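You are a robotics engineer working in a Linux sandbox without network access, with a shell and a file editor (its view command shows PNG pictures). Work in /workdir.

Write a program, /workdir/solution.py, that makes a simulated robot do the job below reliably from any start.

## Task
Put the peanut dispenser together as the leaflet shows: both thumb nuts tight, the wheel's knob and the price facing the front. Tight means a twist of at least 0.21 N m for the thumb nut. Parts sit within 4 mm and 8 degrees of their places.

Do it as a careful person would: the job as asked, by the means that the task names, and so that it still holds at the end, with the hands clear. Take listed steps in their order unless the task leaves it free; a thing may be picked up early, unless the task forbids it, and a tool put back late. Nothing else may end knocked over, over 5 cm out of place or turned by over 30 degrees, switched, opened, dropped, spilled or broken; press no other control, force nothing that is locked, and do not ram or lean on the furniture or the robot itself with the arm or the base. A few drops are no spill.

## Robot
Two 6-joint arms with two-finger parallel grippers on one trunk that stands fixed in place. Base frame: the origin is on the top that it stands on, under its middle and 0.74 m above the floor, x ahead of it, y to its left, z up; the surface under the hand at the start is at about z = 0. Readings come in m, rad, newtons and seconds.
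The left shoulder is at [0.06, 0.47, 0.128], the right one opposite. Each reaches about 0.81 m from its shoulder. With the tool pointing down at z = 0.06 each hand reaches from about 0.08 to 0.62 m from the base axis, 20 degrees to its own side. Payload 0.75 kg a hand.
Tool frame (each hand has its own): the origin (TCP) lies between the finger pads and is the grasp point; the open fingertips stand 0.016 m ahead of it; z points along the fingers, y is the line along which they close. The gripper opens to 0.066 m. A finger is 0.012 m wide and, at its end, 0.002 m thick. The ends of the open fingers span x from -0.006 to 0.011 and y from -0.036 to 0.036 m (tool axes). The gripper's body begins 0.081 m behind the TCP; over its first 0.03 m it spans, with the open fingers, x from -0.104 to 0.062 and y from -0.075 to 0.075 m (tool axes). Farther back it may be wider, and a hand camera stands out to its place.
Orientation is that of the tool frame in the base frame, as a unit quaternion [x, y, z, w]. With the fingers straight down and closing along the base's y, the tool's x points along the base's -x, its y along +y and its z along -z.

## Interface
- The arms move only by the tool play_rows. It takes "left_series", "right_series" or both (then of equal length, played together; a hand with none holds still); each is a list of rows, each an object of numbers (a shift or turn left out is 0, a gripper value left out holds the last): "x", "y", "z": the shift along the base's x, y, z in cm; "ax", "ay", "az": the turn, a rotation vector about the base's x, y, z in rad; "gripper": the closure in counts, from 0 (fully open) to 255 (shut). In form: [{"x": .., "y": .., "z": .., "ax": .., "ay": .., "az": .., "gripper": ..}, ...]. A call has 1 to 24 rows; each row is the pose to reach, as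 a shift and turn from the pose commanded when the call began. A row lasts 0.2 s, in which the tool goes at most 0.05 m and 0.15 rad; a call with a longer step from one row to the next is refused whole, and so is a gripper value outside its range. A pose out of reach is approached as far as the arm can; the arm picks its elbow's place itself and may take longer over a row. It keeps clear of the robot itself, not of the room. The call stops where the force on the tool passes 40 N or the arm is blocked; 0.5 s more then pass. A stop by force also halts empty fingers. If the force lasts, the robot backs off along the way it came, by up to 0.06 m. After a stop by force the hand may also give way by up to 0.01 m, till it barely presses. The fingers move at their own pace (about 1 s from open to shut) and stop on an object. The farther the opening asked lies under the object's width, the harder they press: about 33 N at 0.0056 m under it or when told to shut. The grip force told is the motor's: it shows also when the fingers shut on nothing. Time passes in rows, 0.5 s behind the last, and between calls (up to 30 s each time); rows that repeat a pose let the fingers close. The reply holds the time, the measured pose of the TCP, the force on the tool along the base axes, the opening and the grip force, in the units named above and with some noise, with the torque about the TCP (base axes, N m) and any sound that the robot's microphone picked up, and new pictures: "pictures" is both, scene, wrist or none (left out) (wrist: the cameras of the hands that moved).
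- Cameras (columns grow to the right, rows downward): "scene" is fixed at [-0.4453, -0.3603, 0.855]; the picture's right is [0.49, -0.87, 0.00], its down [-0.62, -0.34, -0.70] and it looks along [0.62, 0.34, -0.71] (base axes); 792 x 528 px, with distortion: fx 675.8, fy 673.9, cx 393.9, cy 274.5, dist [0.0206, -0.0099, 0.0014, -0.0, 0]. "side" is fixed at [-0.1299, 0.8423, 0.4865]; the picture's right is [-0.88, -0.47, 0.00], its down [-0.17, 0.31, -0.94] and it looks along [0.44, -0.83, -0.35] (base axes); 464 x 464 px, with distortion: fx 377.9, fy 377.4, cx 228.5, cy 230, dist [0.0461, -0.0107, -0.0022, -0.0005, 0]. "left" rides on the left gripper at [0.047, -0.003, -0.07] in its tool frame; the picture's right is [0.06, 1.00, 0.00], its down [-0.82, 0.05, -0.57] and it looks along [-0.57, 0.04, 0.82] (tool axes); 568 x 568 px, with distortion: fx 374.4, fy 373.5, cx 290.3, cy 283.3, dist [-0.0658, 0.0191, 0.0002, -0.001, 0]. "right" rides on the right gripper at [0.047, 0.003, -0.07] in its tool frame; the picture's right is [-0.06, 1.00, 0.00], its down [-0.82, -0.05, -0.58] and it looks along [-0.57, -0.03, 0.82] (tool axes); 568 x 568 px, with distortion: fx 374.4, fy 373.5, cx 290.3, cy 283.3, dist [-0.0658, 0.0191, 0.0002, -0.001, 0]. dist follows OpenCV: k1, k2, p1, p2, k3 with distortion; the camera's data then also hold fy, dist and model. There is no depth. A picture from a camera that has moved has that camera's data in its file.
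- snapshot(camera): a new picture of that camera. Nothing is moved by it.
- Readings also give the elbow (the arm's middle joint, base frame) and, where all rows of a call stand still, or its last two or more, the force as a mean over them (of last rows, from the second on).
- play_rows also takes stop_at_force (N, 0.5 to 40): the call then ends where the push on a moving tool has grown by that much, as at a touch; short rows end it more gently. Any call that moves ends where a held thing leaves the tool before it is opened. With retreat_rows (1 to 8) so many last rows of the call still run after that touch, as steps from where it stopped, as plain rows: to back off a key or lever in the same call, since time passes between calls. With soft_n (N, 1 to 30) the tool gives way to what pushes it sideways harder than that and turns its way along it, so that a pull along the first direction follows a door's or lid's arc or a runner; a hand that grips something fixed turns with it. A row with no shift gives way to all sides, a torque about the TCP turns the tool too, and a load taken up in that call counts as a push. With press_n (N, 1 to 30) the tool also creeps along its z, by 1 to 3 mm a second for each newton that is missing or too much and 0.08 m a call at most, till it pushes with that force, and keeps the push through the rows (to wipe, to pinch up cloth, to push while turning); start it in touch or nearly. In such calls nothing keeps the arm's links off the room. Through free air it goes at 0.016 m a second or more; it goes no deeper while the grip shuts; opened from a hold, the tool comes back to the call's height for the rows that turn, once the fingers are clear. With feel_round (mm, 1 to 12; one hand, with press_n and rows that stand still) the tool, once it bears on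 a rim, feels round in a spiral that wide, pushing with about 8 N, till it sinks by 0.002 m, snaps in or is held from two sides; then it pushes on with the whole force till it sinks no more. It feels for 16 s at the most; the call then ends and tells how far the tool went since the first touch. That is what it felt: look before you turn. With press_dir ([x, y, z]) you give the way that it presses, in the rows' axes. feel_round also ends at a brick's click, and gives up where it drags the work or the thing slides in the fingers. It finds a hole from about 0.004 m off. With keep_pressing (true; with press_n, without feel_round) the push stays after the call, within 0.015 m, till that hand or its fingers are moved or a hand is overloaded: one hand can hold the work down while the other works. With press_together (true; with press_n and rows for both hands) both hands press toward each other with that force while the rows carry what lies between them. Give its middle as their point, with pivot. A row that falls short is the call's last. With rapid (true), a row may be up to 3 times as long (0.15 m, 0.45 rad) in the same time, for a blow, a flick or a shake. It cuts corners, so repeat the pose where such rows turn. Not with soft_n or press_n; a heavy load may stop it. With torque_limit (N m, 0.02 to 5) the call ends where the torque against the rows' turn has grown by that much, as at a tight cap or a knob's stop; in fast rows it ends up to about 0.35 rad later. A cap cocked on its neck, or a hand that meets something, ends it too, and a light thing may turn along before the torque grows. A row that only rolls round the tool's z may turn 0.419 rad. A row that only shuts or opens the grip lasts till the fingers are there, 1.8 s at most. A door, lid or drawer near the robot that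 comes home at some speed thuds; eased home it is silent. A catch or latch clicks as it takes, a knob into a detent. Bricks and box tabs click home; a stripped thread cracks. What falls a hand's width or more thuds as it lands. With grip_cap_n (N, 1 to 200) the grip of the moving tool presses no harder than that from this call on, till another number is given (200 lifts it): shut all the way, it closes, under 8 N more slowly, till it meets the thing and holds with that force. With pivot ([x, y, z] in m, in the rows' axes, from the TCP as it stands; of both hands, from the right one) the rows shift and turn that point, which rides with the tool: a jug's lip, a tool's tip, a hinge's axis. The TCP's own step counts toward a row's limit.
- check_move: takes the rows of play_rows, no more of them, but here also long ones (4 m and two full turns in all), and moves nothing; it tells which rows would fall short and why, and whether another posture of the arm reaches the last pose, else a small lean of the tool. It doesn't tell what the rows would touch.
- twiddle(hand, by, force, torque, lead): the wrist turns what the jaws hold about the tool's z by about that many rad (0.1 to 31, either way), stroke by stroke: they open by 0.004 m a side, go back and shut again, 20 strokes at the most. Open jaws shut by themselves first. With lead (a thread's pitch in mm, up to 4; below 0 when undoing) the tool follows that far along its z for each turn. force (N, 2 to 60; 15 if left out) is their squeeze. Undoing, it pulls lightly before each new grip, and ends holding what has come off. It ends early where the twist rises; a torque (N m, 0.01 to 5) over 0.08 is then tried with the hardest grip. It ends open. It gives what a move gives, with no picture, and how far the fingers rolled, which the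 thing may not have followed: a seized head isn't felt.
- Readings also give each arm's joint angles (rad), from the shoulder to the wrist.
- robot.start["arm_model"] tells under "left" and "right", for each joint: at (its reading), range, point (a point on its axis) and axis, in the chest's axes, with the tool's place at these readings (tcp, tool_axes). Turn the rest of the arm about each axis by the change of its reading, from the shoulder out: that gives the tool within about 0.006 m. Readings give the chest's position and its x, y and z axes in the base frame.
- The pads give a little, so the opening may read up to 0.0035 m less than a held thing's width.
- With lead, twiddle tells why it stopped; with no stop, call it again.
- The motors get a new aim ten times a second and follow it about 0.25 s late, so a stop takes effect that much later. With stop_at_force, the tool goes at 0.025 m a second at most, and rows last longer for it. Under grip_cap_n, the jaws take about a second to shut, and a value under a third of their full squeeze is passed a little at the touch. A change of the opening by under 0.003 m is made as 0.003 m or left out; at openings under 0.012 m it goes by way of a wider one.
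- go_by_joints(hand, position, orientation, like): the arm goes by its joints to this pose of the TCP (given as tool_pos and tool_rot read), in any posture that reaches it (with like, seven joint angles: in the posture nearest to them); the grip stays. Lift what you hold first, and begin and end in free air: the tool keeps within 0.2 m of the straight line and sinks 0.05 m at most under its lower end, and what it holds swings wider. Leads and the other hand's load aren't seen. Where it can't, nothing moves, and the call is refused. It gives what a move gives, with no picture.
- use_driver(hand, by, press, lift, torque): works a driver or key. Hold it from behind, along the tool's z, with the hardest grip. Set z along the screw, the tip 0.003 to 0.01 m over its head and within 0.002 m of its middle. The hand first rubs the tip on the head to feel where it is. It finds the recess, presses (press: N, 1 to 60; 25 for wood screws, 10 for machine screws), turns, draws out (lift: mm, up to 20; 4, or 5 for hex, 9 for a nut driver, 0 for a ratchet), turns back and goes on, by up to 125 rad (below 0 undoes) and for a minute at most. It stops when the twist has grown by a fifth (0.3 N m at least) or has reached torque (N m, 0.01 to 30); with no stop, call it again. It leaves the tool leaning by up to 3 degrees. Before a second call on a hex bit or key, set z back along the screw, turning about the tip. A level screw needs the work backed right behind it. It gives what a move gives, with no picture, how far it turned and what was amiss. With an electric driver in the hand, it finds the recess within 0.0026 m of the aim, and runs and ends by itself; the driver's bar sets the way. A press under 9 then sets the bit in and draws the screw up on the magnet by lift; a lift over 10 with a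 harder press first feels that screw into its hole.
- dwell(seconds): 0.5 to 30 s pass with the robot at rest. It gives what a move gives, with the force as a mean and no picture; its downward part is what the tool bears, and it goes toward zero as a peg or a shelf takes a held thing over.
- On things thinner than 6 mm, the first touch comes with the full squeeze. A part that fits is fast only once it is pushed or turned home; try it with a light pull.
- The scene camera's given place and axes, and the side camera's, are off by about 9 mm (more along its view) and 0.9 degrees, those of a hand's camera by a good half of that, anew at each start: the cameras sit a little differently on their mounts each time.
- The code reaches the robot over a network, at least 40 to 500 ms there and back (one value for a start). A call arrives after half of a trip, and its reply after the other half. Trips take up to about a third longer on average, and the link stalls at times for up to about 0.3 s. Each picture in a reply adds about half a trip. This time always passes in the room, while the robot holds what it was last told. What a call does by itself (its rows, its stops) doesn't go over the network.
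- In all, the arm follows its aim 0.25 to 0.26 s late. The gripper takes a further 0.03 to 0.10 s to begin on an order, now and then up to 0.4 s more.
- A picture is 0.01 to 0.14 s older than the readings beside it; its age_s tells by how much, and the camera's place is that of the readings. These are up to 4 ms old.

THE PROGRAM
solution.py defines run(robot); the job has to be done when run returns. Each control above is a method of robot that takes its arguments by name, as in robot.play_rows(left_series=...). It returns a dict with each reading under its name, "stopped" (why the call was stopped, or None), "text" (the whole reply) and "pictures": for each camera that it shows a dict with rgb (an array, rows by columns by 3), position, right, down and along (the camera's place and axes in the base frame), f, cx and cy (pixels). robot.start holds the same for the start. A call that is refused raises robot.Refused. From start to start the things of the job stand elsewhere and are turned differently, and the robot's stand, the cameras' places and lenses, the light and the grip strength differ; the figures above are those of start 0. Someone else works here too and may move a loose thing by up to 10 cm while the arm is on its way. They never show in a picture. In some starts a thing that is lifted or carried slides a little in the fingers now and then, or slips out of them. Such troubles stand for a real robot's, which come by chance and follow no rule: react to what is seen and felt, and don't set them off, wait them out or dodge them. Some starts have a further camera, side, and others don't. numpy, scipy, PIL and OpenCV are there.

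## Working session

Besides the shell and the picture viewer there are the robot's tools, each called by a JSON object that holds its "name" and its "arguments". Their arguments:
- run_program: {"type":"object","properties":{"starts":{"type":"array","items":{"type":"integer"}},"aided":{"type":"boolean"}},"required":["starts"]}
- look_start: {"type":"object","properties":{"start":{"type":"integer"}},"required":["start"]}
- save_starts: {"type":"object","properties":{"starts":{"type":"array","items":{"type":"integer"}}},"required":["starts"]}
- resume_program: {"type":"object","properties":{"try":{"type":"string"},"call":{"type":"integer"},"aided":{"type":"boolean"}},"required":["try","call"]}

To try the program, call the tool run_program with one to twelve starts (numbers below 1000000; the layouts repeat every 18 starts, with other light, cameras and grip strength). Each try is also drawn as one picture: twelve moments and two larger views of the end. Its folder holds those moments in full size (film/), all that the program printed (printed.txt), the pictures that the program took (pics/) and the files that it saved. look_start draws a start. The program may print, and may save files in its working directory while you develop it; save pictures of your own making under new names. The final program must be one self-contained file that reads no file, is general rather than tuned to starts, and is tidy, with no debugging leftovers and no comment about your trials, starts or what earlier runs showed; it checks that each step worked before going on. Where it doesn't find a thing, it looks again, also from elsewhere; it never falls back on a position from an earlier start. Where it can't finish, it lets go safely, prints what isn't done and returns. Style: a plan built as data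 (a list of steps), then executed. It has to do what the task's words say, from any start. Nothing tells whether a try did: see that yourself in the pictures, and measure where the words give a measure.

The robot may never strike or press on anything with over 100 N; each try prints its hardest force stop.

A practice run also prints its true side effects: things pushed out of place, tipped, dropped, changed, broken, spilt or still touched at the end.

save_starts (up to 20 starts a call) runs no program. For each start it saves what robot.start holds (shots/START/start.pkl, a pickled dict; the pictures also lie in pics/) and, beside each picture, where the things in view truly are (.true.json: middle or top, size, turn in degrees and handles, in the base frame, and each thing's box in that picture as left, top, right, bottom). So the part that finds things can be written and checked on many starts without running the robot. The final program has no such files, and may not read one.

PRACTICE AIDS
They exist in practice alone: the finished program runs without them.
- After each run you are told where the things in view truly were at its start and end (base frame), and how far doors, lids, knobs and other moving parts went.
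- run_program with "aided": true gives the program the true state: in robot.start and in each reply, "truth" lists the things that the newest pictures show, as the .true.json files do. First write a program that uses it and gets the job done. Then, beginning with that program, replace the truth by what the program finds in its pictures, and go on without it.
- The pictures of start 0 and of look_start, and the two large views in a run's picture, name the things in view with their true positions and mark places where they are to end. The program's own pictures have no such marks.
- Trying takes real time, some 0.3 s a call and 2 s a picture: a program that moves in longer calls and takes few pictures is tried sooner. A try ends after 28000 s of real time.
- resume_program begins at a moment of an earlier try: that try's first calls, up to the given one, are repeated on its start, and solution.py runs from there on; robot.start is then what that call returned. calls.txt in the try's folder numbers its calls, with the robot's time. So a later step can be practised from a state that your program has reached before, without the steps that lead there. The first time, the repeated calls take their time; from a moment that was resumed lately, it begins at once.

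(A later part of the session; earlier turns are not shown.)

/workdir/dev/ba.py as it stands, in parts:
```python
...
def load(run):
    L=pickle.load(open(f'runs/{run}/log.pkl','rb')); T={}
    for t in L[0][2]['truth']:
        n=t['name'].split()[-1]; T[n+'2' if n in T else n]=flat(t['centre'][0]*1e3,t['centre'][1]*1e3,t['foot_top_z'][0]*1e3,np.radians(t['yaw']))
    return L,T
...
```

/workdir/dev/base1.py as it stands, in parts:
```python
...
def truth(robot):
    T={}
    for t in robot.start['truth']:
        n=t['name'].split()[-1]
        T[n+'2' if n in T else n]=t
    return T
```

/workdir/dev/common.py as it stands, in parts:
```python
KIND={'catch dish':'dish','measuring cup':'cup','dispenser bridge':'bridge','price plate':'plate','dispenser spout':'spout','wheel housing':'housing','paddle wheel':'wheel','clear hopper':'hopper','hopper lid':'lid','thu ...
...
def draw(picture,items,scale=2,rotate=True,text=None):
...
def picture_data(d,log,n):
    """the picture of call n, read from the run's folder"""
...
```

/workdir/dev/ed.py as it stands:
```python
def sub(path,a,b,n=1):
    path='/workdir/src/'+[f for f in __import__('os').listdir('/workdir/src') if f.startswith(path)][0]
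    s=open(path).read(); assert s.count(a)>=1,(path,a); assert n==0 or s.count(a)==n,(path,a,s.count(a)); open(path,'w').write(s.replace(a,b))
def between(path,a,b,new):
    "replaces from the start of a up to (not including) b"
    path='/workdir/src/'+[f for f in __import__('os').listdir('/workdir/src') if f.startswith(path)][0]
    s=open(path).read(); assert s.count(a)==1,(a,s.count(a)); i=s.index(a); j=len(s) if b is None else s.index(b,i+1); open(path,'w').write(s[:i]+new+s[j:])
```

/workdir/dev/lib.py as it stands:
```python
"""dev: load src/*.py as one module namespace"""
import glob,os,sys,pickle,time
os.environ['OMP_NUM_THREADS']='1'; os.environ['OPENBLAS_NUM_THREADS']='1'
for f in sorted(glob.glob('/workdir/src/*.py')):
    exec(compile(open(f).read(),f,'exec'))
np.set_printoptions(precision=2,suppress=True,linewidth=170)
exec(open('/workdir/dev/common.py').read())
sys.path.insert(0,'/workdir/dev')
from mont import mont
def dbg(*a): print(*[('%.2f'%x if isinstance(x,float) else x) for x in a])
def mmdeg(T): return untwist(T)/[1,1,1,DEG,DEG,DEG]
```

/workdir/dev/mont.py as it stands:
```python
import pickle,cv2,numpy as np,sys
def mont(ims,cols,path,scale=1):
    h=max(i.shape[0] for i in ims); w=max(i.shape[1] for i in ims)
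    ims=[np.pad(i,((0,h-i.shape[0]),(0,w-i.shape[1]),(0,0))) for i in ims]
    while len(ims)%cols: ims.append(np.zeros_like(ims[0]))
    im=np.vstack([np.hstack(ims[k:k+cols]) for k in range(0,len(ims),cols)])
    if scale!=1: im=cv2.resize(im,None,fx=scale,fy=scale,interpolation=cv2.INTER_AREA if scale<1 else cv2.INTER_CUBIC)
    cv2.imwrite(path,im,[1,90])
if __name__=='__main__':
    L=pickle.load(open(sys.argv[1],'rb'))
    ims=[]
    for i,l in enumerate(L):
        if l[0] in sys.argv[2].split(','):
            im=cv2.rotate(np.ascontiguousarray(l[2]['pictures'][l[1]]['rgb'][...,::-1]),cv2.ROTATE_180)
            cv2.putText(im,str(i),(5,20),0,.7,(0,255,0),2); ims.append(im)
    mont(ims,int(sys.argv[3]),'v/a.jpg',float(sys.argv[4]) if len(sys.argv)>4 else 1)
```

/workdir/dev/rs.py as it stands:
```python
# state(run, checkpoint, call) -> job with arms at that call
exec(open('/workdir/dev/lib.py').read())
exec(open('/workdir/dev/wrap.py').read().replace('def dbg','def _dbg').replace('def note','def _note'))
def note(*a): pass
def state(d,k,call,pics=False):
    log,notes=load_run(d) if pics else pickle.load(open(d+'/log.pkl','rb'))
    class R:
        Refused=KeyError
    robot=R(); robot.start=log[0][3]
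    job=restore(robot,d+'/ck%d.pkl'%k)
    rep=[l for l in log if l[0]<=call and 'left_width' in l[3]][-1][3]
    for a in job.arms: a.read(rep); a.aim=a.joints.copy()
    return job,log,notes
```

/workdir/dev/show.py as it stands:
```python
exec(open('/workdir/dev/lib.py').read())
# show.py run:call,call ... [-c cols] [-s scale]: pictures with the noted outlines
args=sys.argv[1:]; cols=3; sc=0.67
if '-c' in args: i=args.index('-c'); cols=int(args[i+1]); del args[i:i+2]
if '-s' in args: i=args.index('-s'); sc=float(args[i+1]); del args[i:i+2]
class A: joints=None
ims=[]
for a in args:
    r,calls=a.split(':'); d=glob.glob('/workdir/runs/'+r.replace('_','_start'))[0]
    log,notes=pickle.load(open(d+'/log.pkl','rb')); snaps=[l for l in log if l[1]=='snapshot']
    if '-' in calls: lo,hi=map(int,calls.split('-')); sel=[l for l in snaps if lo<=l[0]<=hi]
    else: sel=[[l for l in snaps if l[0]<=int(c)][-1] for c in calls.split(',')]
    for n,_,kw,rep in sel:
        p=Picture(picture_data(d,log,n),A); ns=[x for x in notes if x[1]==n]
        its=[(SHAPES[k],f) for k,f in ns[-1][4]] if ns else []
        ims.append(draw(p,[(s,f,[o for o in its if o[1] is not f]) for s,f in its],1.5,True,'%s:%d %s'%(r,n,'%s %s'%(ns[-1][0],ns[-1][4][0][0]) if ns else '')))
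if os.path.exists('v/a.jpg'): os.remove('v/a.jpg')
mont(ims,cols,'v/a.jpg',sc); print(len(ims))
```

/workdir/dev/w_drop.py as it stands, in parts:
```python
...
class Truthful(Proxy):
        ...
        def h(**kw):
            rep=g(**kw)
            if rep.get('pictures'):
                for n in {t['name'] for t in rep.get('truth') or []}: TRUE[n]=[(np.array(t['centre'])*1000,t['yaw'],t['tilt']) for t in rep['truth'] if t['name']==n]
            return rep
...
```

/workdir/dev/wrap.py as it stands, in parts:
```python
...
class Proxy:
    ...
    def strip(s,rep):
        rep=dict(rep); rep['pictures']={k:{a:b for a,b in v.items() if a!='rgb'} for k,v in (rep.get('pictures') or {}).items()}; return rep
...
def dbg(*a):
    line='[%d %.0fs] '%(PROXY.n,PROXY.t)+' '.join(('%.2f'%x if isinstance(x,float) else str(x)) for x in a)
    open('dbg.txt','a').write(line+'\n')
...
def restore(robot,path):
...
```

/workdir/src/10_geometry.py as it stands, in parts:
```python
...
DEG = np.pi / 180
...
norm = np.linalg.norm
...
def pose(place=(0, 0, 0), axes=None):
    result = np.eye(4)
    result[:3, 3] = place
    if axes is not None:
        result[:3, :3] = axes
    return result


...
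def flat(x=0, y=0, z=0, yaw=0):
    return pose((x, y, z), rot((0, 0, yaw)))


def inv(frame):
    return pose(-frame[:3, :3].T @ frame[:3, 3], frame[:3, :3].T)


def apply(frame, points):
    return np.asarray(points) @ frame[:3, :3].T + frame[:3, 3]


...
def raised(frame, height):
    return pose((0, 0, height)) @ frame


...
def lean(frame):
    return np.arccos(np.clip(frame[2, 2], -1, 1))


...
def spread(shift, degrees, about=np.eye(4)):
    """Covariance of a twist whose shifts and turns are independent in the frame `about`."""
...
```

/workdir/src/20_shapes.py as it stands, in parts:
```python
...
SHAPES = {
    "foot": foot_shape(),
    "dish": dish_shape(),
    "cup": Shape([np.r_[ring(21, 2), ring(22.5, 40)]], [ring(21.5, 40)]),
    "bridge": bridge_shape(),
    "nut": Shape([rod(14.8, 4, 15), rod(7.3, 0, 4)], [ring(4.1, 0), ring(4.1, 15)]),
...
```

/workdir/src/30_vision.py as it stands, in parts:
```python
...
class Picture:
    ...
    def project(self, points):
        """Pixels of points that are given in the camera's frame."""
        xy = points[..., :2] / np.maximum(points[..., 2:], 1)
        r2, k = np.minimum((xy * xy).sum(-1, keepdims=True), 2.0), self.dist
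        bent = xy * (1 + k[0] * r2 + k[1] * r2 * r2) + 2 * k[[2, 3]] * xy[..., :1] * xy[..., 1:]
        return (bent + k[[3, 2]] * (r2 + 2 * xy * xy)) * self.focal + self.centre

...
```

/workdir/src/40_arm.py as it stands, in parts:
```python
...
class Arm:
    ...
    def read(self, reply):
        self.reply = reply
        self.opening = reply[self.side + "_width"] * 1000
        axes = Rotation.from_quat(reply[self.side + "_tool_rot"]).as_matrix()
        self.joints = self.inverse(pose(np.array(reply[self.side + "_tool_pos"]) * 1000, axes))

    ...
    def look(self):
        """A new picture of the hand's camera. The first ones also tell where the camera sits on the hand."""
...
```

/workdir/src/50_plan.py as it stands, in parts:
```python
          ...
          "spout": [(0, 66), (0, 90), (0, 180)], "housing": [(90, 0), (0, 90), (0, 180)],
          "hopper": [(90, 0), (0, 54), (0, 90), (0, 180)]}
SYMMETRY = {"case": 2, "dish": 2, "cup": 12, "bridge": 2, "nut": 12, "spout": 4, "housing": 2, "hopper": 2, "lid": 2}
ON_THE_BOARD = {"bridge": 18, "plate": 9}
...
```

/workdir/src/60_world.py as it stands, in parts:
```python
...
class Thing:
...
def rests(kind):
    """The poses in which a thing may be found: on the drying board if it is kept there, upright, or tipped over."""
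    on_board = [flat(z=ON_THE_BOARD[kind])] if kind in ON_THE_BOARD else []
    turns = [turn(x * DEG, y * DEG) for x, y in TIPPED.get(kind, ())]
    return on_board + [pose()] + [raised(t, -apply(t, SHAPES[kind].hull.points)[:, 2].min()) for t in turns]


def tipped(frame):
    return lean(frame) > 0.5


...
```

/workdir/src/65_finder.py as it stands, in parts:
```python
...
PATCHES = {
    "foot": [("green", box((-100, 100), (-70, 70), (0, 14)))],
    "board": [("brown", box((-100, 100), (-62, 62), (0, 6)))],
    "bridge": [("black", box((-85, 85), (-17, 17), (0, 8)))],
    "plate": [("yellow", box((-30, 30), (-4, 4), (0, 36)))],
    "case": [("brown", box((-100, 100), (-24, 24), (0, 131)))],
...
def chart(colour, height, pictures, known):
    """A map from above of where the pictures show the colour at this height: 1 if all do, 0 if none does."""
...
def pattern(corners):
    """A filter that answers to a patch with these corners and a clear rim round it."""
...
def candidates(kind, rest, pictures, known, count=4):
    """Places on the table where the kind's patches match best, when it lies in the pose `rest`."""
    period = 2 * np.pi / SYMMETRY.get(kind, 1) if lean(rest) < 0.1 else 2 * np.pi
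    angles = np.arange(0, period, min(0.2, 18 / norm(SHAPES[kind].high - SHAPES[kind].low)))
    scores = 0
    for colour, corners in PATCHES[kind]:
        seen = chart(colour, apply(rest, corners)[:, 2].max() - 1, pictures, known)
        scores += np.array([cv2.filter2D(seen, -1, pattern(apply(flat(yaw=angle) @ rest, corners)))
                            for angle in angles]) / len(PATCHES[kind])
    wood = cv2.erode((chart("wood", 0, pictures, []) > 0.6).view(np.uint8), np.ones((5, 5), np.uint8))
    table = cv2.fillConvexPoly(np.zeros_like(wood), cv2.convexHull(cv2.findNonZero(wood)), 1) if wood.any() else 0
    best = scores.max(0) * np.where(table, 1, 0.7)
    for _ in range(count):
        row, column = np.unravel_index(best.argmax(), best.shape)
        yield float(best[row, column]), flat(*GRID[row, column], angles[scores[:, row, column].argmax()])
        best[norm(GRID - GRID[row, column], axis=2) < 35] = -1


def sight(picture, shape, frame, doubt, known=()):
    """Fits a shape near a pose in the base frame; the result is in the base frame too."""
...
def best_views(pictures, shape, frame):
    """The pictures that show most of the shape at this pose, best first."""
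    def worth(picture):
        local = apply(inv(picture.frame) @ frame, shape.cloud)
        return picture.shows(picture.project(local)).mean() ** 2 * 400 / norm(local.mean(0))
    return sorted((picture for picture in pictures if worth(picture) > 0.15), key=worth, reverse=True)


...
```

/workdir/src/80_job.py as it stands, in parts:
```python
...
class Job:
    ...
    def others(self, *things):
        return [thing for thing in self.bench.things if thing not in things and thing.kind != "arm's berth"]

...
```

```bash
cd /workdir && cat dev/g.sh; for n in 11 2; do echo == $n; awk '/CHECKPOINT 6 /,/CHECKPOINT 7 /' runs/022_start$n/dbg.txt | grep -E "TRUE|FELL|found|FETCH|RESULT|TROUBLE|take|lower" | sed 's/array//g' | cut -c1-190 | head -24; done; echo; awk '/CHECKPOINT 4 /,/CHECKPOINT 5 /' runs/022_start11/dbg.txt | grep -E "TRUE|FELL|found|FETCH|RESULT|TROUBLE|take" | sed 's/array//g' | cut -c1-190
```

```text
#!/bin/bash
# g.sh run_start from to [pattern]
d=$(ls -d /workdir/runs/${1/_/_start}); awk -F'[][ ]' -v a=$2 -v b=$3 '$2>=a && $2<=b' $d/dbg.txt | grep -E "${4:-.}" | grep -vE "${5:-poise|lower|candidate|anchor|^\[[0-9 s]*\] foot}" | cut -c1-150
== 11
[712 1518s] FETCH lid lid right tilt 40 [1.0, 1.4] None
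[712 1518s] TRUE lid [(([ 304., -447.,   17.]), -104.0, 0)] mine [ 310.22 -441.97   16.6 ] 0.00 tilt 40
[715 1523s] take lid 0.81 [ 0.87 -1.19 -0.54  0.38 -0.11  0.29]
[720 1529s] take lid 0.86 [ 0.14 -0.1  -0.44 -0.12  0.03 -0.21]
[721 1530s]       lower 12.11 [-1.76 -0.41] [-0.   24.63 -2.43  0.    0.   20.27] [-7.7, -1.1, 7.9]
[722 1532s]       lower 11.91 [-2.03 -1.11] [-0.   24.04 -0.    0.    0.    0.  ] [-11.0, -1.0, 15.2]
[723 1533s]       lower 12.82 [-2.57 -1.  ] [-2.82 26.63  0.    0.    0.   -0.  ] [-14.8, -2.1, 19.8]
[724 1534s]       lower 12.82 [-2.57 -1.  ] [-1.99 29.02  2.03  0.    0.   -0.  ] [-8.6, 0.2, 22.8]
[724 1534s] TROUBLE the fingers do not get round the lid
[726 1537s] FETCH lid lid right tilt 40 [1.0, 1.4] None
[726 1537s] TRUE lid [(([ 304., -447.,   17.]), -104.0, 0)] mine [ 311.77 -441.32   15.63] 0.27 tilt 40
[730 1542s] take lid 0.83 [-0.19  0.34  0.28 -0.12 -0.15  0.12]
[732 1544s] take lid 0.85 [ 0.18 -0.28  0.17  0.06  0.01  0.04]
[734 1547s]       lower 11.37 [-1.1  -0.34] [-0.   24.13 -0.    0.    0.    0.  ] [-9.7, -1.2, 8.6]
[735 1549s]       lower 11.27 [-2.11 -0.45] [-0.   24.87 -2.97  0.    0.    0.  ] [-11.6, -1.9, 16.9]
[736 1550s]       lower 11.27 [-2.21 -0.55] [-0.   26.61  0.    0.    0.    0.  ] [-12.8, -1.5, 19.2]
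[737 1551s]       lower 11.27 [-2.31 -0.65] [-0.   29.48  0.    0.    0.    0.  ] [-12.0, -1.8, 19.2]
[737 1551s] TROUBLE the fingers do not get round the lid
[739 1554s] FETCH lid lid right tilt 40 [1.0, 1.4] None
[739 1554s] TRUE lid [(([ 304., -447.,   17.]), -104.0, 0)] mine [ 311.68 -441.36   16.07] 0.30 tilt 40
[743 1559s] take lid 0.83 [-0.22  0.27 -0.23  0.48 -0.04  0.08]
[748 1565s] take lid 0.85 [ 0.42 -0.15  0.   -0.31  0.04 -0.2 ]
[749 1567s]       lower 12.31 [-1.77 -0.05] [-0.   25.8  -5.37  0.    0.    0.  ] [-12.5, -2.6, 12.7]
[750 1568s]       lower 12.81 [-1.94 -0.03] [ 0.   27.08 -0.    0.    0.    0.  ] [-16.5, -1.9, 18.5]
== 2
[499 1044s] FETCH lid lid right tilt 30 [0.86] None
[499 1044s] TRUE lid [(([ 211., -533.,   17.]), -105.0, 0)] mine [ 218.52 -526.57   16.6 ] 0.00 tilt 30
[502 1050s] take lid 0.70 [-6.21 -0.41 -0.03  0.27 -0.25  0.51]
[503 1052s] TROUBLE the right arm stopped: stopped in row 5 (right hand): the force on the tool passed its limit at 51 N (the readings are from after the stop); the commanded pose is now the
[505 1055s] FETCH lid lid right tilt 30 [0.86] None
[505 1055s] TRUE lid [(([ 211., -533.,   17.]), -105.0, 0)] mine [ 217.25 -532.74   16.57] 0.36 tilt 30
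[509 1060s] take lid 0.73 [ 0.42  0.41  0.2   0.38 -0.17 -0.02]
[510 1062s] TROUBLE the right arm stopped: stopped in row 5 (right hand): the force on the tool passed its limit at 52 N (the readings are from after the stop); the commanded pose is now the
[512 1066s] FETCH lid lid right tilt 30 [0.87] None
[512 1066s] TRUE lid [(([ 211., -533.,   17.]), -106.0, 0)] mine [ 217.06 -532.3    16.77] 0.77 tilt 30
[516 1070s] take lid 0.75 [ 0.26 -0.32  0.04  0.21 -0.09 -0.06]
[518 1073s] take lid 0.81 [ 0.45 -0.29  5.21 -0.11  6.32 -0.1 ]
[524 1082s]       lower 14.65 [0.27 0.01] [ 0.   37.37 -0.    0.    0.   26.09] [-5.5, -0.9, 31.9]
[525 1083s]       lower 13.84 [-1.13  0.27] [ -2.37  12.02  10.82   0.   -29.74  37.85] [2.9, 0.9, 33.0]
[526 1085s]       lower 12.94 [-1.12  0.04] [ -0.    17.24  12.11   0.   -25.35  53.53] [3.3, 1.0, 36.0]
[526 1085s] TROUBLE the fingers do not get round the lid
[531 1092s] FETCH lid lid right tilt 30 [0.91] None
[531 1092s] TRUE lid [(([ 212., -530.,   23.]), -106.0, 6)] mine [ 218.42 -530.12   21.93] 5.86 tilt 30
[534 1096s] take lid 0.83 [ 0.46 -0.42 -5.93 -0.97 -4.54  0.29]
[536 1098s] take lid 0.83 [ 0.46 -0.12  0.39  0.08 -0.54 -0.03]
[537 1100s]       lower 9.47 [-0.89 -0.32] [ 2.52 38.84 -3.22  0.    0.    0.  ] [-6.3, 0.3, 1.4]
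[538 1102s]       lower 2.89 [ 0.59 -0.32] [-2.41 42.57 -7.77  0.    0.    0.  ] [-6.1, 0.0, 1.6]
[539 1103s]       lower -0.35 [ 0.07 -0.13] [-0.   23.85 -7.25  0.    0.    0.  ] [-5.6, 1.1, 0.8]
[541 1106s]       lower -0.14 [0.11 0.02] [ 0.   19.24  0.    0.    0.    0.  ] [1.6, 0.1, 3.7]

[558 1173s] FETCH wheel wheel right tilt 20 [0.51] None
[558 1173s] TRUE wheel [(([ 372., -234.,   17.]), -88.0, 0)] mine [ 375.84 -226.96   17.2 ] 0.00 tilt 20
[563 1187s] take wheel 0.64 [-0.76 -0.51 -1.74  0.84 -0.02  0.29]
[566 1191s] take wheel 0.60 [-0.3   0.1   0.25 -0.3   0.01  0.08]
[580 1211s] FELL wheel [ 380.28 -225.47   91.76]
[580 1211s] TROUBLE let fall
[590 1235s] found wheel 0.54 [ 354.77 -190.99    0.    -80.73    0.  ]
[597 1255s] found wheel 0.61 [ 353.48 -189.25    0.    -80.58    0.  ]
[597 1255s] TROUBLE no hand can get at the wheel
[597 1255s] RESULT wheel FAILED ['let fall', 'no hand can get at the wheel'] [(([ 343., -198.,   17.]), 99.0, 120)]
```

```bash
cd /workdir && python dev/show.py 022_11:720,726 022_2:502,518 022_11:597 022_0:238 -c 3 -s 0.7; python - <<'E'
from PIL import Image
import glob
print(glob.glob('/workdir/runs/022_start11/film/*')[-4:])
E
```

```text
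6
['/workdir/runs/022_start11/film/01_48s.png', '/workdir/runs/022_start11/film/04_270s.png', '/workdir/runs/022_start11/film/11_1939s.png', '/workdir/runs/022_start11/film/05_460s.png']
```

View /workdir/v/a.jpg

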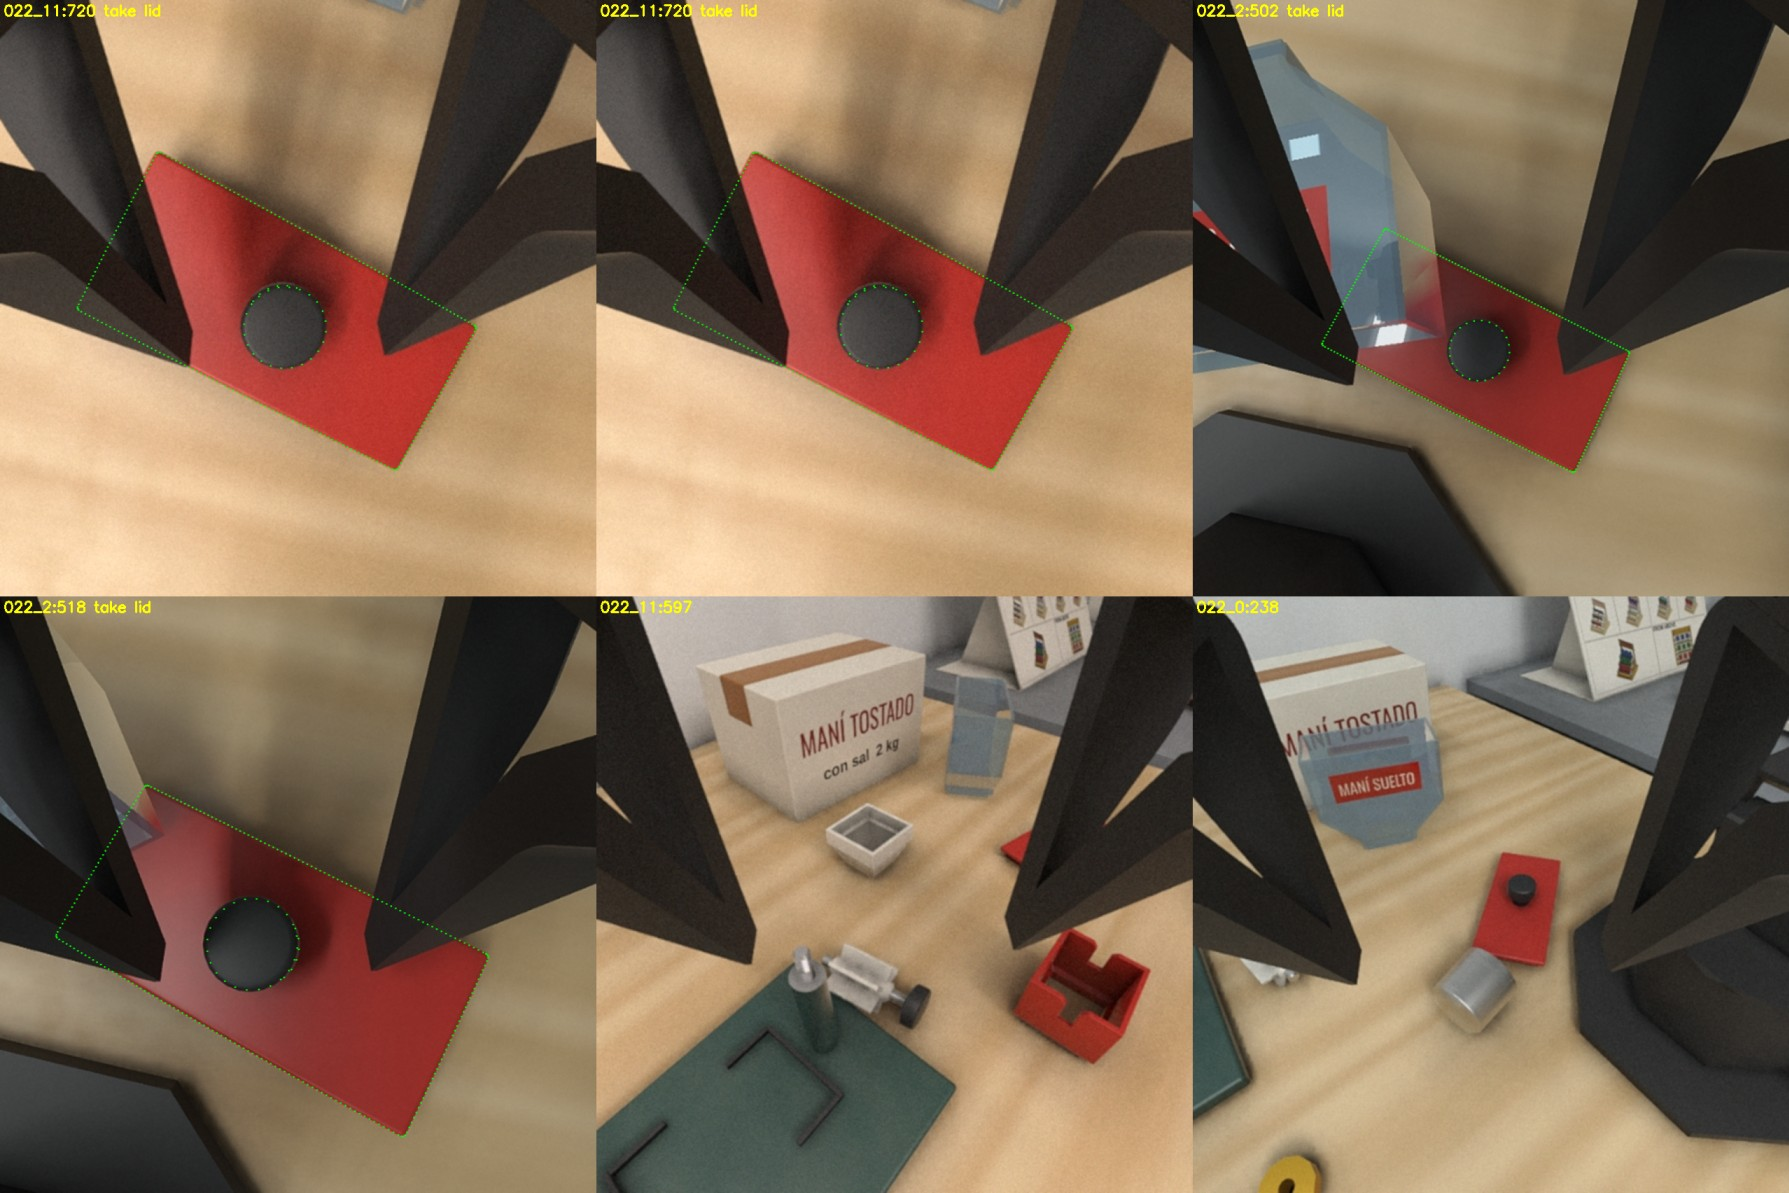

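```bash
cd /workdir && cat > dev/mkfalls.py <<'E'
exec(open('/workdir/dev/rs.py').read())
import re,json
NAMES={v:k for k,v in KIND.items()}
cases=[]
for d in sorted(glob.glob('/workdir/runs/%s_start*'%sys.argv[1]),key=lambda f:int(f.split('start')[1])):
    log,notes=pickle.load(open(d+'/log.pkl','rb')); L=open(d+'/dbg.txt').read().splitlines()
    call=lambda l:int(l[1:].split()[0]); ck=None
    for i,l in enumerate(L):
        if 'CHECKPOINT' in l: ck=int(l.split()[3])
        if ' FELL ' not in l: continue
        kind=l.split()[3]; a=call(l); e=[m for m in L[i+2:] if 'FETCH' in m or 'RESULT' in m or 'TROUBLE' in m][0]; b=call(e)
        class R: Refused=KeyError
        robot=R(); robot.start=log[0][3]; job=restore(robot,d+'/ck%d.pkl'%ck)
        fell=np.array(l.split('[')[2].strip(']').split(),float)
        known=[(t.kind,t.frame) for t in job.others()]
        own=min([k for k in known if k[0]==kind],key=lambda k:norm(k[1][:2,3]-fell[:2])); known=[k for k in known if k is not own]
        pics=[]; truth=None
        for n,name,kw,rep in log[1:]:
            if n>b+6: break
            if name!='snapshot' and 'left_width' in rep:
                for arm in job.arms:
                    if n>a-3 and (arm.side+'_series' in kw or kw.get('hand')==arm.side): arm.read(rep)
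            if n>a+1:
                ts=[t for t in rep.get('truth') or [] if t['name']==NAMES[kind]]
                if kind=='nut': ts=[t for t in ts if all(norm(np.array(t['centre'][:2])*1000-k[1][:2,3])>15 for k in known if k[0]=='nut')]
                if ts and name=='snapshot': truth=ts[0]
            if name=='snapshot' and a<n<=b:
                arm=job.arms[kw['camera']=='right']; arm.trim=pose(); data=picture_data(d,log,n)
                robot.snapshot=lambda camera:{'pictures':{camera:data}}; p=arm.look()
                pics.append(dict(data=data,frame=p.frame,blocked=p.blocked))
        cases.append(dict(run=d.split('/')[-1],kind=kind,fell=fell,known=known,pics=pics,truth=truth))
        print(d[-8:],kind,len(pics),None if truth is None else (truth['centre'],truth['tilt']),end=' | ')
pickle.dump(cases,open('/tmp/falls_%s.pkl'%sys.argv[1],'wb'))
E
python dev/mkfalls.py 022 | tr '|' '\n' | awk '{$1=substr($1,index($1,"start")+5)}1' | grep -v ", 0)" | tr '\n' '|'; ls -la /tmp/falls_022.pkl
```

```text
0 cup 28 ([0.165, -0.325, 0.022], 88)|0 housing 6 ([0.081, -0.186, 0.028], 90)|0 wheel 6 ([0.321, -0.205, 0.017], 60)|1 spout 22 ([0.139, -0.242, 0.023], 65)|1 wheel 6 ([0.356, -0.199, 0.017], 120)|1 hopper 22 ([0.397, -0.154, 0.038], 83)|1 plate 22 ([0.485, 0.188, 0.003], 90)|2 housing 0 ([0.245, -0.325, 0.028], 90)|2 hopper 19 ([0.246, -0.442, 0.036], 85)|2 bridge 22 ([0.178, 0.193, 0.019], 164)|3 nut 6 None|3 housing 6 ([0.416, -0.163, 0.028], 90)|3 wheel 6 ([0.275, -0.304, 0.017], 120)|3 hopper 19 ([0.26, -0.473, 0.037], 93)|4 nut 6 ([0.115, -0.111, 0.008], 180)|4 wheel 6 ([0.297, -0.288, 0.017], 180)|4 hopper 25 ([0.279, -0.355, 0.028], 90)|4 plate 28 ([0.363, 0.217, 0.035], 14)|5 spout 22 ([0.126, -0.267, 0.023], 65)|5 wheel 6 ([0.313, -0.199, 0.017], 180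)|5 hopper 22 ([0.255, -0.397, 0.028], 90)|5 plate 19 ([0.489, 0.227, 0.007], 85)|6 cup 6 ([0.183, 0.064, 0.022], 88)|6 nut 6 None|6 spout 25 ([0.39, -0.04, 0.023], 65)|6 wheel 6 ([0.23, -0.238, 0.017], 60)|7 cup 6 ([0.281, -0.241, 0.022], 88)|7 wheel 6 ([0.354, -0.149, 0.017], 180)|8 cup 6 ([0.341, 0.098, 0.022], 88)|8 nut 6 None|8 spout 22 ([0.431, -0.045, 0.023], 65)|8 wheel 6 ([0.249, -0.165, 0.017], 60)|9 cup 6 ([0.29, 0.162, 0.022], 88)|9 nut 6 ([0.327, 0.103, 0.008], 180)|9 spout 25 ([0.204, -0.295, 0.023], 65)|9 wheel 6 ([0.286, -0.259, 0.017], 60)|10 cup 22 ([0.493, 0.008, 0.023], 81)|10 housing 6 ([0.238, -0.374, 0.028], 90)|10 wheel 6 ([0.214, -0.145, 0.017], 120)|10 plate 6 ([0.39, 0.195, 0.03], 1)|11 nut 6 ([0.222, -0.095, 0.008], 180)|11 housing 6 ([0.253, -0.286, 0.028], 90)|11 wheel 6 ([0.343, -0.198, 0.017], 120)|11 hopper 19 ([0.47, -0.443, 0.028], 90)||-rw-r--r-- 1 agent agent 1176611068 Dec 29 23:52 /tmp/falls_022.pkl
```

```bash
cd /workdir && python - <<'E'
import pickle,os
cases=pickle.load(open('/tmp/falls_022.pkl','rb')); os.makedirs('falls',exist_ok=True)
for c in cases:
    for p in c['pics']: p['data']={k:v for k,v in p['data'].items()}
    pickle.dump(c,open('falls/%s_%s_%02d.pkl'%(c['kind'],c['run'][:3],int(c['run'].split('start')[1])),'wb'))
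os.remove('/tmp/falls_022.pkl')
E
cat > dev/falls.py <<'E'
exec(open('/workdir/dev/lib.py').read())
class Shot(Picture):
    frame=None
def case(name):
    c=pickle.load(open('/workdir/falls/%s.pkl'%name,'rb'))
    class A: joints=None
    c['shots']=[]
    for p in c['pics']:
        s=Shot(p['data'],A); s.frame=p['frame']; s.blocked=p['blocked']; c['shots'].append(s)
    c['known']=[Thing(*k) for k in c['known']]; c['name']=name
    return c
def names(pat): return sorted(os.path.basename(f)[:-4] for f in glob.glob('/workdir/falls/%s*.pkl'%pat))
def crop(shot,spot,size=130,out=260,items=()):
    c=shot.project(apply(inv(shot.frame),spot)); z=apply(inv(shot.frame),spot)[2]; r=int(size/2*shot.focal[0]/max(z,50))
    im=draw(shot,[(s,inv(shot.frame)@f) for s,f in items],2,False); im=cv2.getRectSubPix(im,(4*r,4*r),(float(c[0]*2),float(c[1]*2)))
    return cv2.rotate(cv2.resize(im,(out,out),interpolation=cv2.INTER_AREA),cv2.ROTATE_180)
E
cat > /tmp/v.py <<'E'
exec(open('/workdir/dev/falls.py').read())
ims=[]
for n in ['spout_022_01','spout_022_05','spout_022_06','hopper_022_01','hopper_022_02','hopper_022_03','hopper_022_04','hopper_022_05','hopper_022_11','cup_022_10','plate_022_01','plate_022_04','plate_022_05','bridge_022_02']:
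    c=case(n); spot=np.array(c['truth']['centre'])*1000
    for s in c['shots'][:3]:
        im=crop(s,spot,220 if c['kind'] in('hopper','bridge') else 120,250); cv2.putText(im,n,(3,14),0,.5,(0,255,255),1); ims.append(im)
mont(ims,9,'v/a.jpg',1)
E
python /tmp/v.py
```

```text
(no output)
```

View /workdir/v/a.jpg

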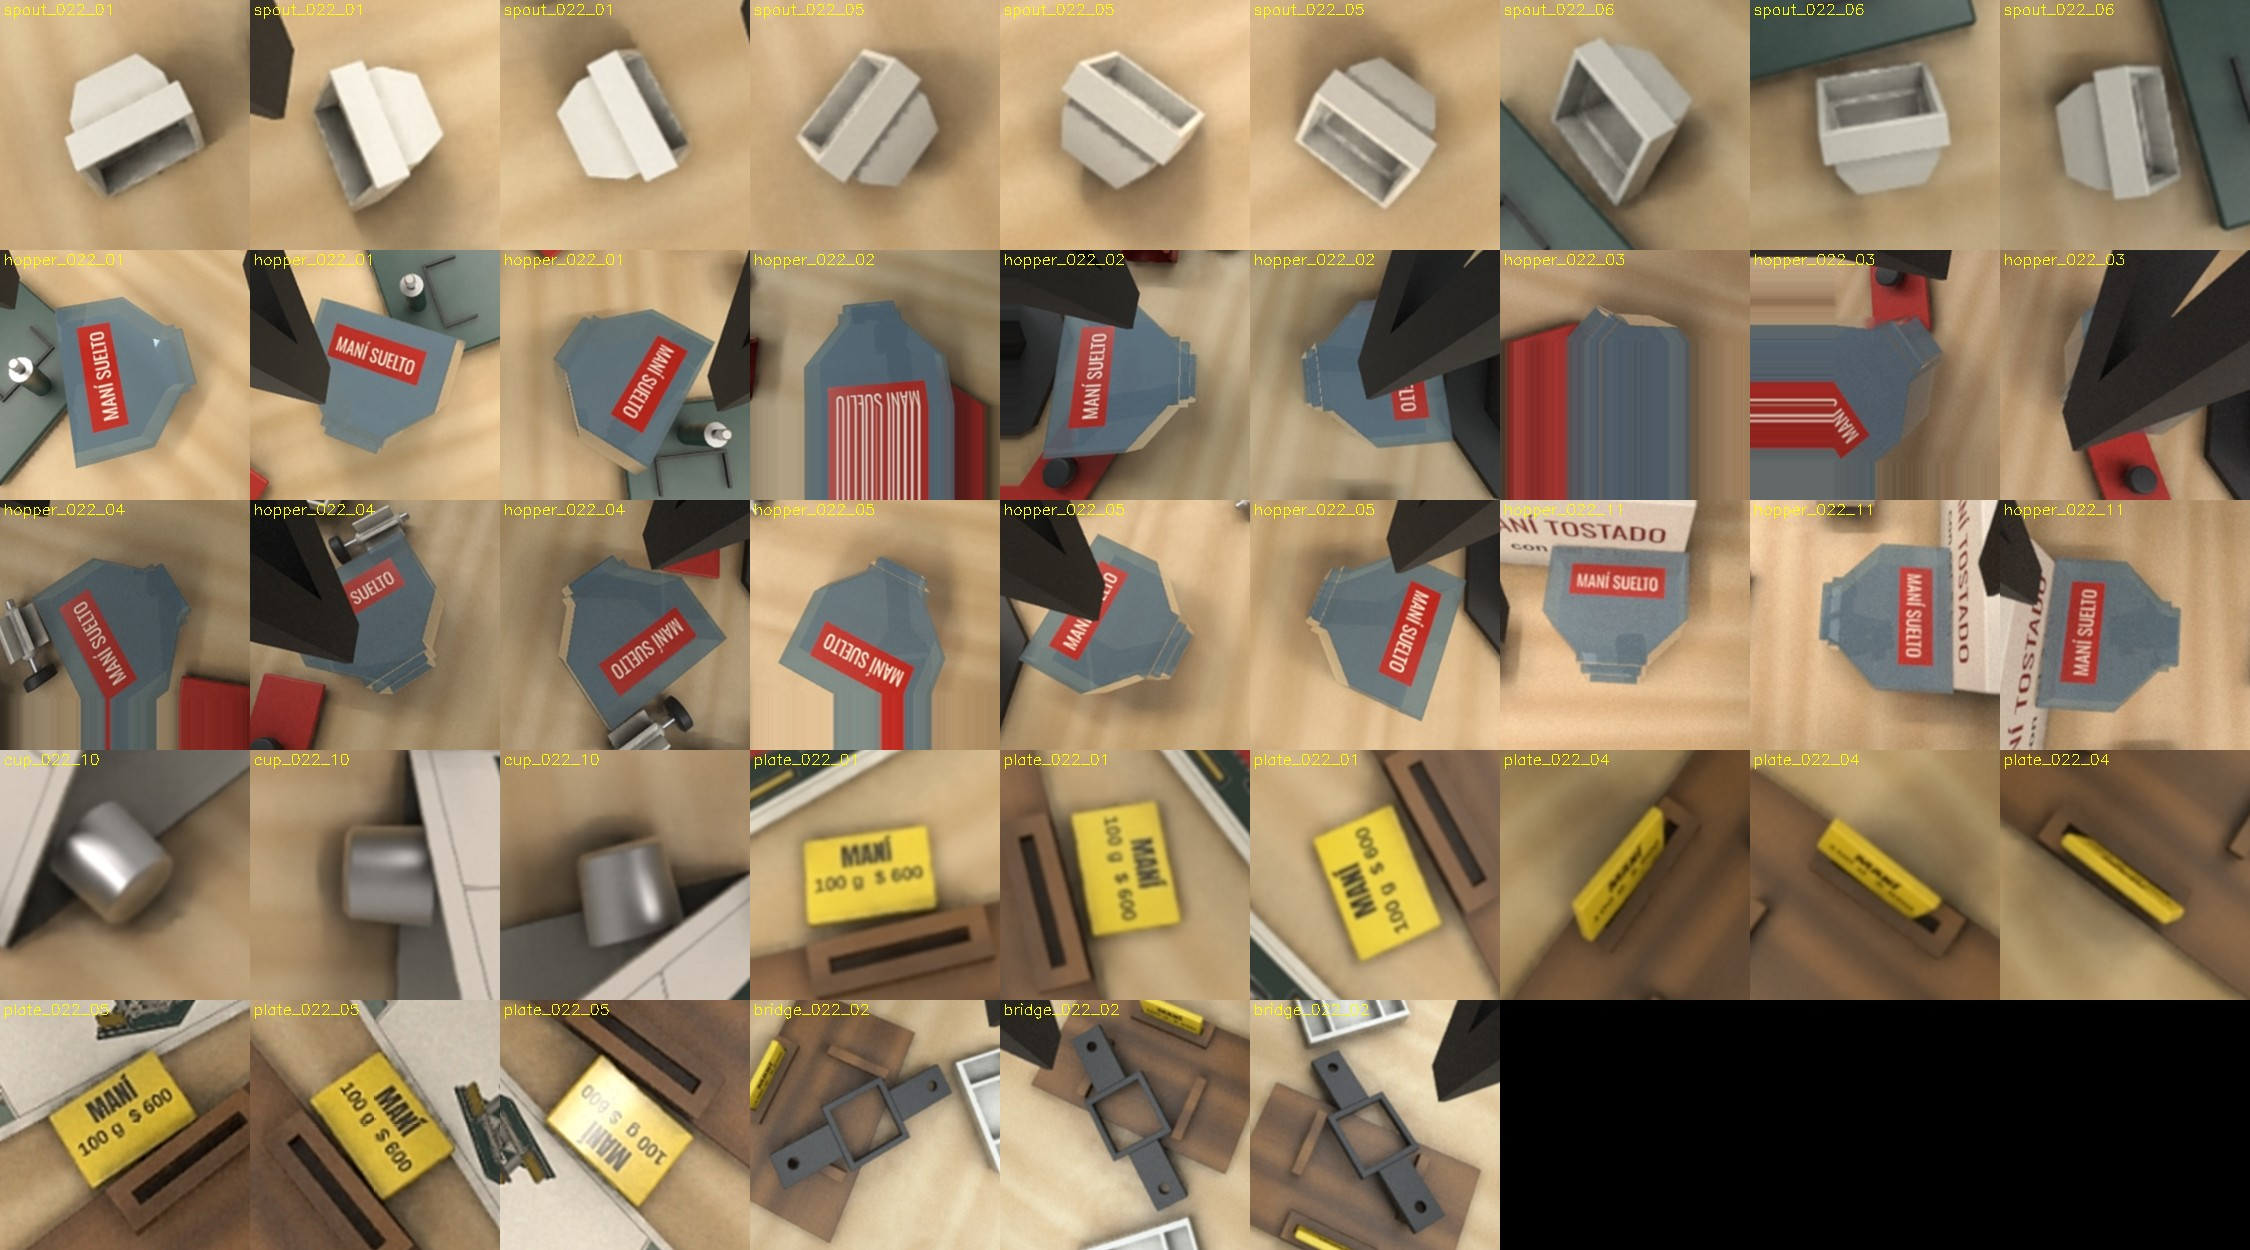

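```bash
cd /workdir && python - <<'E'
exec(open('dev/ed.py').read())
sub('60','''    return on_board + [pose()] + [raised(t, -apply(t, SHAPES[kind].hull.points)[:, 2].min()) for t in turns]
''','''    corners = [apply(t, SHAPES[kind].hull.points) for t in turns]
    return on_board + [pose()] + [pose(-c.min(0) - np.ptp(c, axis=0) * (0.5, 0.5, 0)) @ t for t, c in zip(turns, corners)]
''')
sub('50','''          "hopper": [(90, 0), (0, 54), (0, 90), (0, 180)]}''','''          "hopper": [(90, 0), (0, 54), (0, 90), (0, 180)], "plate": [(90, 0)]}''')
sub('65','''    for colour, corners in PATCHES[kind]:
        seen = chart(colour, apply(rest, corners)[:, 2].max() - 1, pictures, known)
        scores += np.array([cv2.filter2D(seen, -1, pattern(apply(flat(yaw=angle) @ rest, corners)))
                            for angle in angles]) / len(PATCHES[kind])
''','''    patches = [(colour, apply(rest, corners)) for colour, corners in PATCHES[kind]]
    if tipped(rest):
        patches = [(patches[0][0], apply(rest, SHAPES[kind].cloud) * (0.95, 0.95, 0.7))]
    for colour, corners in patches:
        seen = chart(colour, corners[:, 2].max() - 1, pictures, known)
        scores += np.array([cv2.filter2D(seen, -1, pattern(apply(flat(yaw=angle), corners))) for angle in angles])
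    scores /= len(patches)
''')
E
cat > dev/t27.py <<'E'
exec(open('/workdir/dev/falls.py').read())
def dbg(*a): pass
def hypos(kind,pictures,known):
    shape=SHAPES[kind]; out=[]
    for rest in rests(kind):
        doubt=spread((6,6,4),(4,4,10),inv(rest)@pose(apply(rest,shape.middle))); fine=spread((3,3,2),2,inv(rest)@pose(apply(rest,shape.middle)))
        period=360 if tipped(rest) else 360//SYMMETRY.get(kind,1); first=None
        for match,guess in candidates(kind,rest,pictures,known,2):
            first=first or match
            views=best_views(pictures,shape,guess@rest)[:3]
            if not views or match<max(0.1,first*0.6): continue
            tries=[sight(views[0],shape,guess@flat(yaw=a*DEG)@rest,doubt,known) for a in range(0,period,30)]
            tries=[sight(views[0],shape,t.frame,fine,known) for t in sorted(tries,key=lambda t:-t.score)[:3]]
            best=max(tries,key=lambda t:t.score)
            fits=[best]+[sight(v,shape,best.frame,fine,known) for v in views[1:]]
            out.append(dict(rest=rest,match=match,fits=[(f.frame,f.score,f.count) for f in fits]))
    return out
res={}
for n in [n for pat in sys.argv[2:] for n in names(pat)]:
    c=case(n)
    if len(c['shots'])<3: continue
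    known=[t for t in c['known'] if t.kind!='board' or c['kind'] not in ON_THE_BOARD]
    t0=time.time(); res[n]=dict(truth=c['truth'],far=hypos(c['kind'],c['shots'][:3],known),near=hypos(c['kind'],c['shots'][:6],known) if len(c['shots'])==6 else None,t=time.time()-t0)
    pickle.dump(res,open(sys.argv[1],'wb'))
E
cat > dev/t28.py <<'E'
exec(open('/workdir/dev/lib.py').read())
res={}
for f in glob.glob('/tmp/h?.pkl'): res.update(pickle.load(open(f,'rb')))
key=sys.argv[1]
for n,r in sorted(res.items()):
    if len(sys.argv)>2 and not any(n.startswith(p) for p in sys.argv[2:]): continue
    if r[key] is None: continue
    kind=n.split('_')[0]; t=r['truth']; hs=r[key]
    def ev(h): return np.mean([(s-0.25)*np.sqrt(c) for _,s,c in h['fits']])
    hs=sorted(hs,key=ev,reverse=True)[:2]
    def d(h):
        m=[apply(f,SHAPES[kind].middle) for f,_,_ in h['fits']]
        return 'rest%3.0f lean%3.0f m%.2f s%.2f n%3.0f E%4.1f disc%.1f off%3.0f'%(lean(h['rest'])/DEG,lean(h['fits'][0][0])/DEG,h['match'],np.mean([s for _,s,_ in h['fits']]),np.mean([c for *_,c in h['fits']]),ev(h),np.mean(norm(m-m[0],axis=1)),norm(m[0]-np.array(t['centre'])*1000) if t else -1)
    print(n.replace('_022',''),'T%s'%(t and t['tilt']),'%.0fs'%r['t'],' || '.join(d(h) for h in hs))
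E
(timeout 570 python dev/t27.py /tmp/h1.pkl spout hopper plate bridge lid &) ; timeout 570 python dev/t27.py /tmp/h2.pkl cup nut dish housing wheel; python dev/t28.py far spout hopper cup
```

```text
cup_00 T88 2s rest 88 lean 89 m0.70 s0.69 n137 E 5.1 disc1.1 off  5 || rest180 lean179 m0.74 s0.40 n119 E 1.6 disc4.1 off 13
cup_01 T0 4s rest  0 lean  1 m0.79 s0.75 n155 E 6.2 disc1.0 off  3 || rest180 lean179 m0.91 s0.81 n 93 E 5.4 disc0.9 off 13
cup_02 T0 5s rest  0 lean  0 m0.82 s0.71 n159 E 5.9 disc1.5 off  7 || rest180 lean178 m0.91 s0.82 n 93 E 5.4 disc2.6 off 17
cup_03 T0 4s rest  0 lean  4 m0.83 s0.71 n152 E 5.7 disc1.6 off  4 || rest180 lean176 m0.90 s0.82 n 90 E 5.4 disc0.9 off 12
cup_04 T0 6s rest  0 lean  3 m0.84 s0.71 n162 E 5.9 disc1.1 off 84 || rest180 lean175 m0.87 s0.81 n 93 E 5.4 disc2.0 off 85
cup_05 T0 4s rest  0 lean  0 m0.84 s0.73 n158 E 6.1 disc1.5 off  5 || rest180 lean176 m0.91 s0.84 n 97 E 5.8 disc1.6 off 11
cup_06 T88 5s rest 88 lean 97 m0.75 s0.53 n161 E 3.6 disc4.3 off 16 || rest180 lean175 m0.80 s0.45 n106 E 2.0 disc1.7 off  6
cup_07 T88 4s rest 88 lean 98 m0.81 s0.59 n176 E 4.5 disc1.5 off  8 || rest180 lean177 m0.87 s0.36 n115 E 1.1 disc2.1 off 15
cup_08 T88 5s rest 88 lean 89 m0.69 s0.81 n122 E 6.2 disc1.6 off  5 || rest 88 lean 85 m0.42 s0.48 n205 E 3.4 disc0.0 off500
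cup_09 T88 5s rest 88 lean 99 m0.71 s0.49 n143 E 3.1 disc2.0 off 15 || rest180 lean172 m0.77 s0.43 n114 E 2.0 disc3.6 off  6
cup_10 T81 2s rest 88 lean 81 m0.43 s0.80 n 89 E 5.2 disc1.5 off  5 || rest  0 lean 12 m0.33 s0.43 n166 E 2.3 disc2.4 off  8
cup_11 T0 6s rest  0 lean  1 m0.81 s0.69 n171 E 5.7 disc0.4 off 10 || rest180 lean180 m0.90 s0.74 n103 E 4.8 disc1.9 off 16
hopper_00 T0 24s rest  0 lean  0 m0.47 s0.73 n519 E10.9 disc0.5 off  2 || rest180 lean178 m0.41 s0.47 n667 E 5.4 disc2.7 off  7
hopper_01 T83 12s rest 90 lean 81 m0.62 s0.73 n639 E12.0 disc1.3 off  4 || rest180 lean171 m0.57 s0.36 n716 E 2.9 disc2.1 off 24
hopper_02 T85 11s rest 90 lean 85 m0.47 s0.71 n422 E 9.5 disc0.6 off  6 || rest 90 lean 91 m0.55 s0.33 n452 E 1.5 disc2.7 off 26
hopper_03 T93 11s rest  0 lean  6 m0.43 s0.27 n793 E 0.5 disc0.0 off202 || rest 54 lean 59 m0.42 s0.25 n632 E 0.4 disc0.9 off 39
hopper_04 T90 14s rest 90 lean 91 m0.58 s0.73 n534 E10.9 disc0.9 off  3 || rest 90 lean 82 m0.56 s0.33 n594 E 2.0 disc2.5 off 30
hopper_05 T90 11s rest 90 lean 90 m0.62 s0.71 n614 E11.5 disc0.6 off  2 || rest 90 lean 92 m0.57 s0.33 n482 E 1.6 disc2.1 off 34
hopper_06 T0 20s rest 90 lean 87 m0.44 s0.33 n826 E 2.3 disc0.0 off298 || rest 54 lean 63 m0.42 s0.25 n460 E 0.1 disc0.0 off341
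hopper_07 T0 21s rest  0 lean  0 m0.62 s0.67 n550 E 9.9 disc1.3 off  3 || rest 90 lean 92 m0.46 s0.47 n634 E 5.1 disc2.7 off  8
hopper_08 T0 23s rest  0 lean  0 m0.45 s0.77 n540 E12.1 disc0.6 off  2 || rest 54 lean 53 m0.47 s0.48 n502 E 5.2 disc2.8 off 19
hopper_09 T0 22s rest  0 lean  0 m0.45 s0.75 n553 E11.7 disc0.6 off  8 || rest180 lean177 m0.42 s0.49 n500 E 5.3 disc3.3 off 19
hopper_10 T0 23s rest  0 lean  0 m0.51 s0.63 n549 E 8.9 disc0.4 off  8 || rest 54 lean 44 m0.52 s0.27 n633 E 0.9 disc2.3 off 20
hopper_11 T90 10s rest 90 lean 88 m0.62 s0.74 n559 E11.5 disc1.9 off 13 || rest 90 lean 92 m0.59 s0.34 n554 E 2.1 disc1.8 off 29
spout_00 T0 13s rest  0 lean  1 m0.71 s0.70 n724 E12.0 disc1.2 off  5 || rest180 lean175 m0.69 s0.60 n523 E 7.8 disc4.2 off  7
spout_01 T65 4s rest 66 lean 66 m0.76 s0.68 n433 E 8.9 disc0.7 off  4 || rest 90 lean 86 m0.82 s0.59 n310 E 6.1 disc2.0 off 13
spout_02 T0 12s rest  0 lean  1 m0.64 s0.72 n744 E12.7 disc1.3 off  9 || rest180 lean180 m0.64 s0.56 n507 E 6.8 disc3.5 off 11
spout_03 T0 12s rest  0 lean  0 m0.69 s0.63 n730 E10.2 disc1.0 off  5 || rest180 lean177 m0.66 s0.60 n464 E 7.5 disc3.7 off  8
spout_04 T0 13s rest  0 lean  0 m0.71 s0.67 n731 E11.4 disc1.0 off  6 || rest180 lean175 m0.70 s0.63 n449 E 8.1 disc2.8 off  6
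spout_05 T65 4s rest 66 lean 65 m0.84 s0.67 n431 E 8.8 disc2.7 off  2 || rest 90 lean 91 m0.84 s0.60 n282 E 5.9 disc2.9 off 14
spout_06 T65 4s rest 66 lean 66 m0.80 s0.68 n573 E10.3 disc1.1 off  6 || rest 90 lean 97 m0.71 s0.47 n272 E 3.6 disc2.2 off 21
spout_07 T0 13s rest  0 lean  5 m0.68 s0.61 n729 E 9.8 disc1.4 off  3 || rest180 lean173 m0.70 s0.60 n466 E 7.4 disc2.4 off  6
spout_08 T65 4s rest 66 lean 65 m0.77 s0.71 n463 E 9.7 disc2.3 off  2 || rest 90 lean 86 m0.80 s0.55 n347 E 5.6 disc1.7 off 10
spout_09 T65 5s rest 66 lean 66 m0.74 s0.70 n413 E 9.1 disc1.3 off  7 || rest 90 lean 82 m0.80 s0.63 n300 E 6.6 disc2.3 off 12
spout_10 T0 13s rest  0 lean  1 m0.72 s0.66 n711 E11.0 disc1.5 off  7 || rest180 lean177 m0.68 s0.56 n514 E 7.1 disc4.6 off 16
spout_11 T0 14s rest  0 lean  1 m0.64 s0.68 n707 E11.3 disc2.3 off 12 || rest180 lean178 m0.65 s0.62 n532 E 8.5 disc4.1 off 13
```

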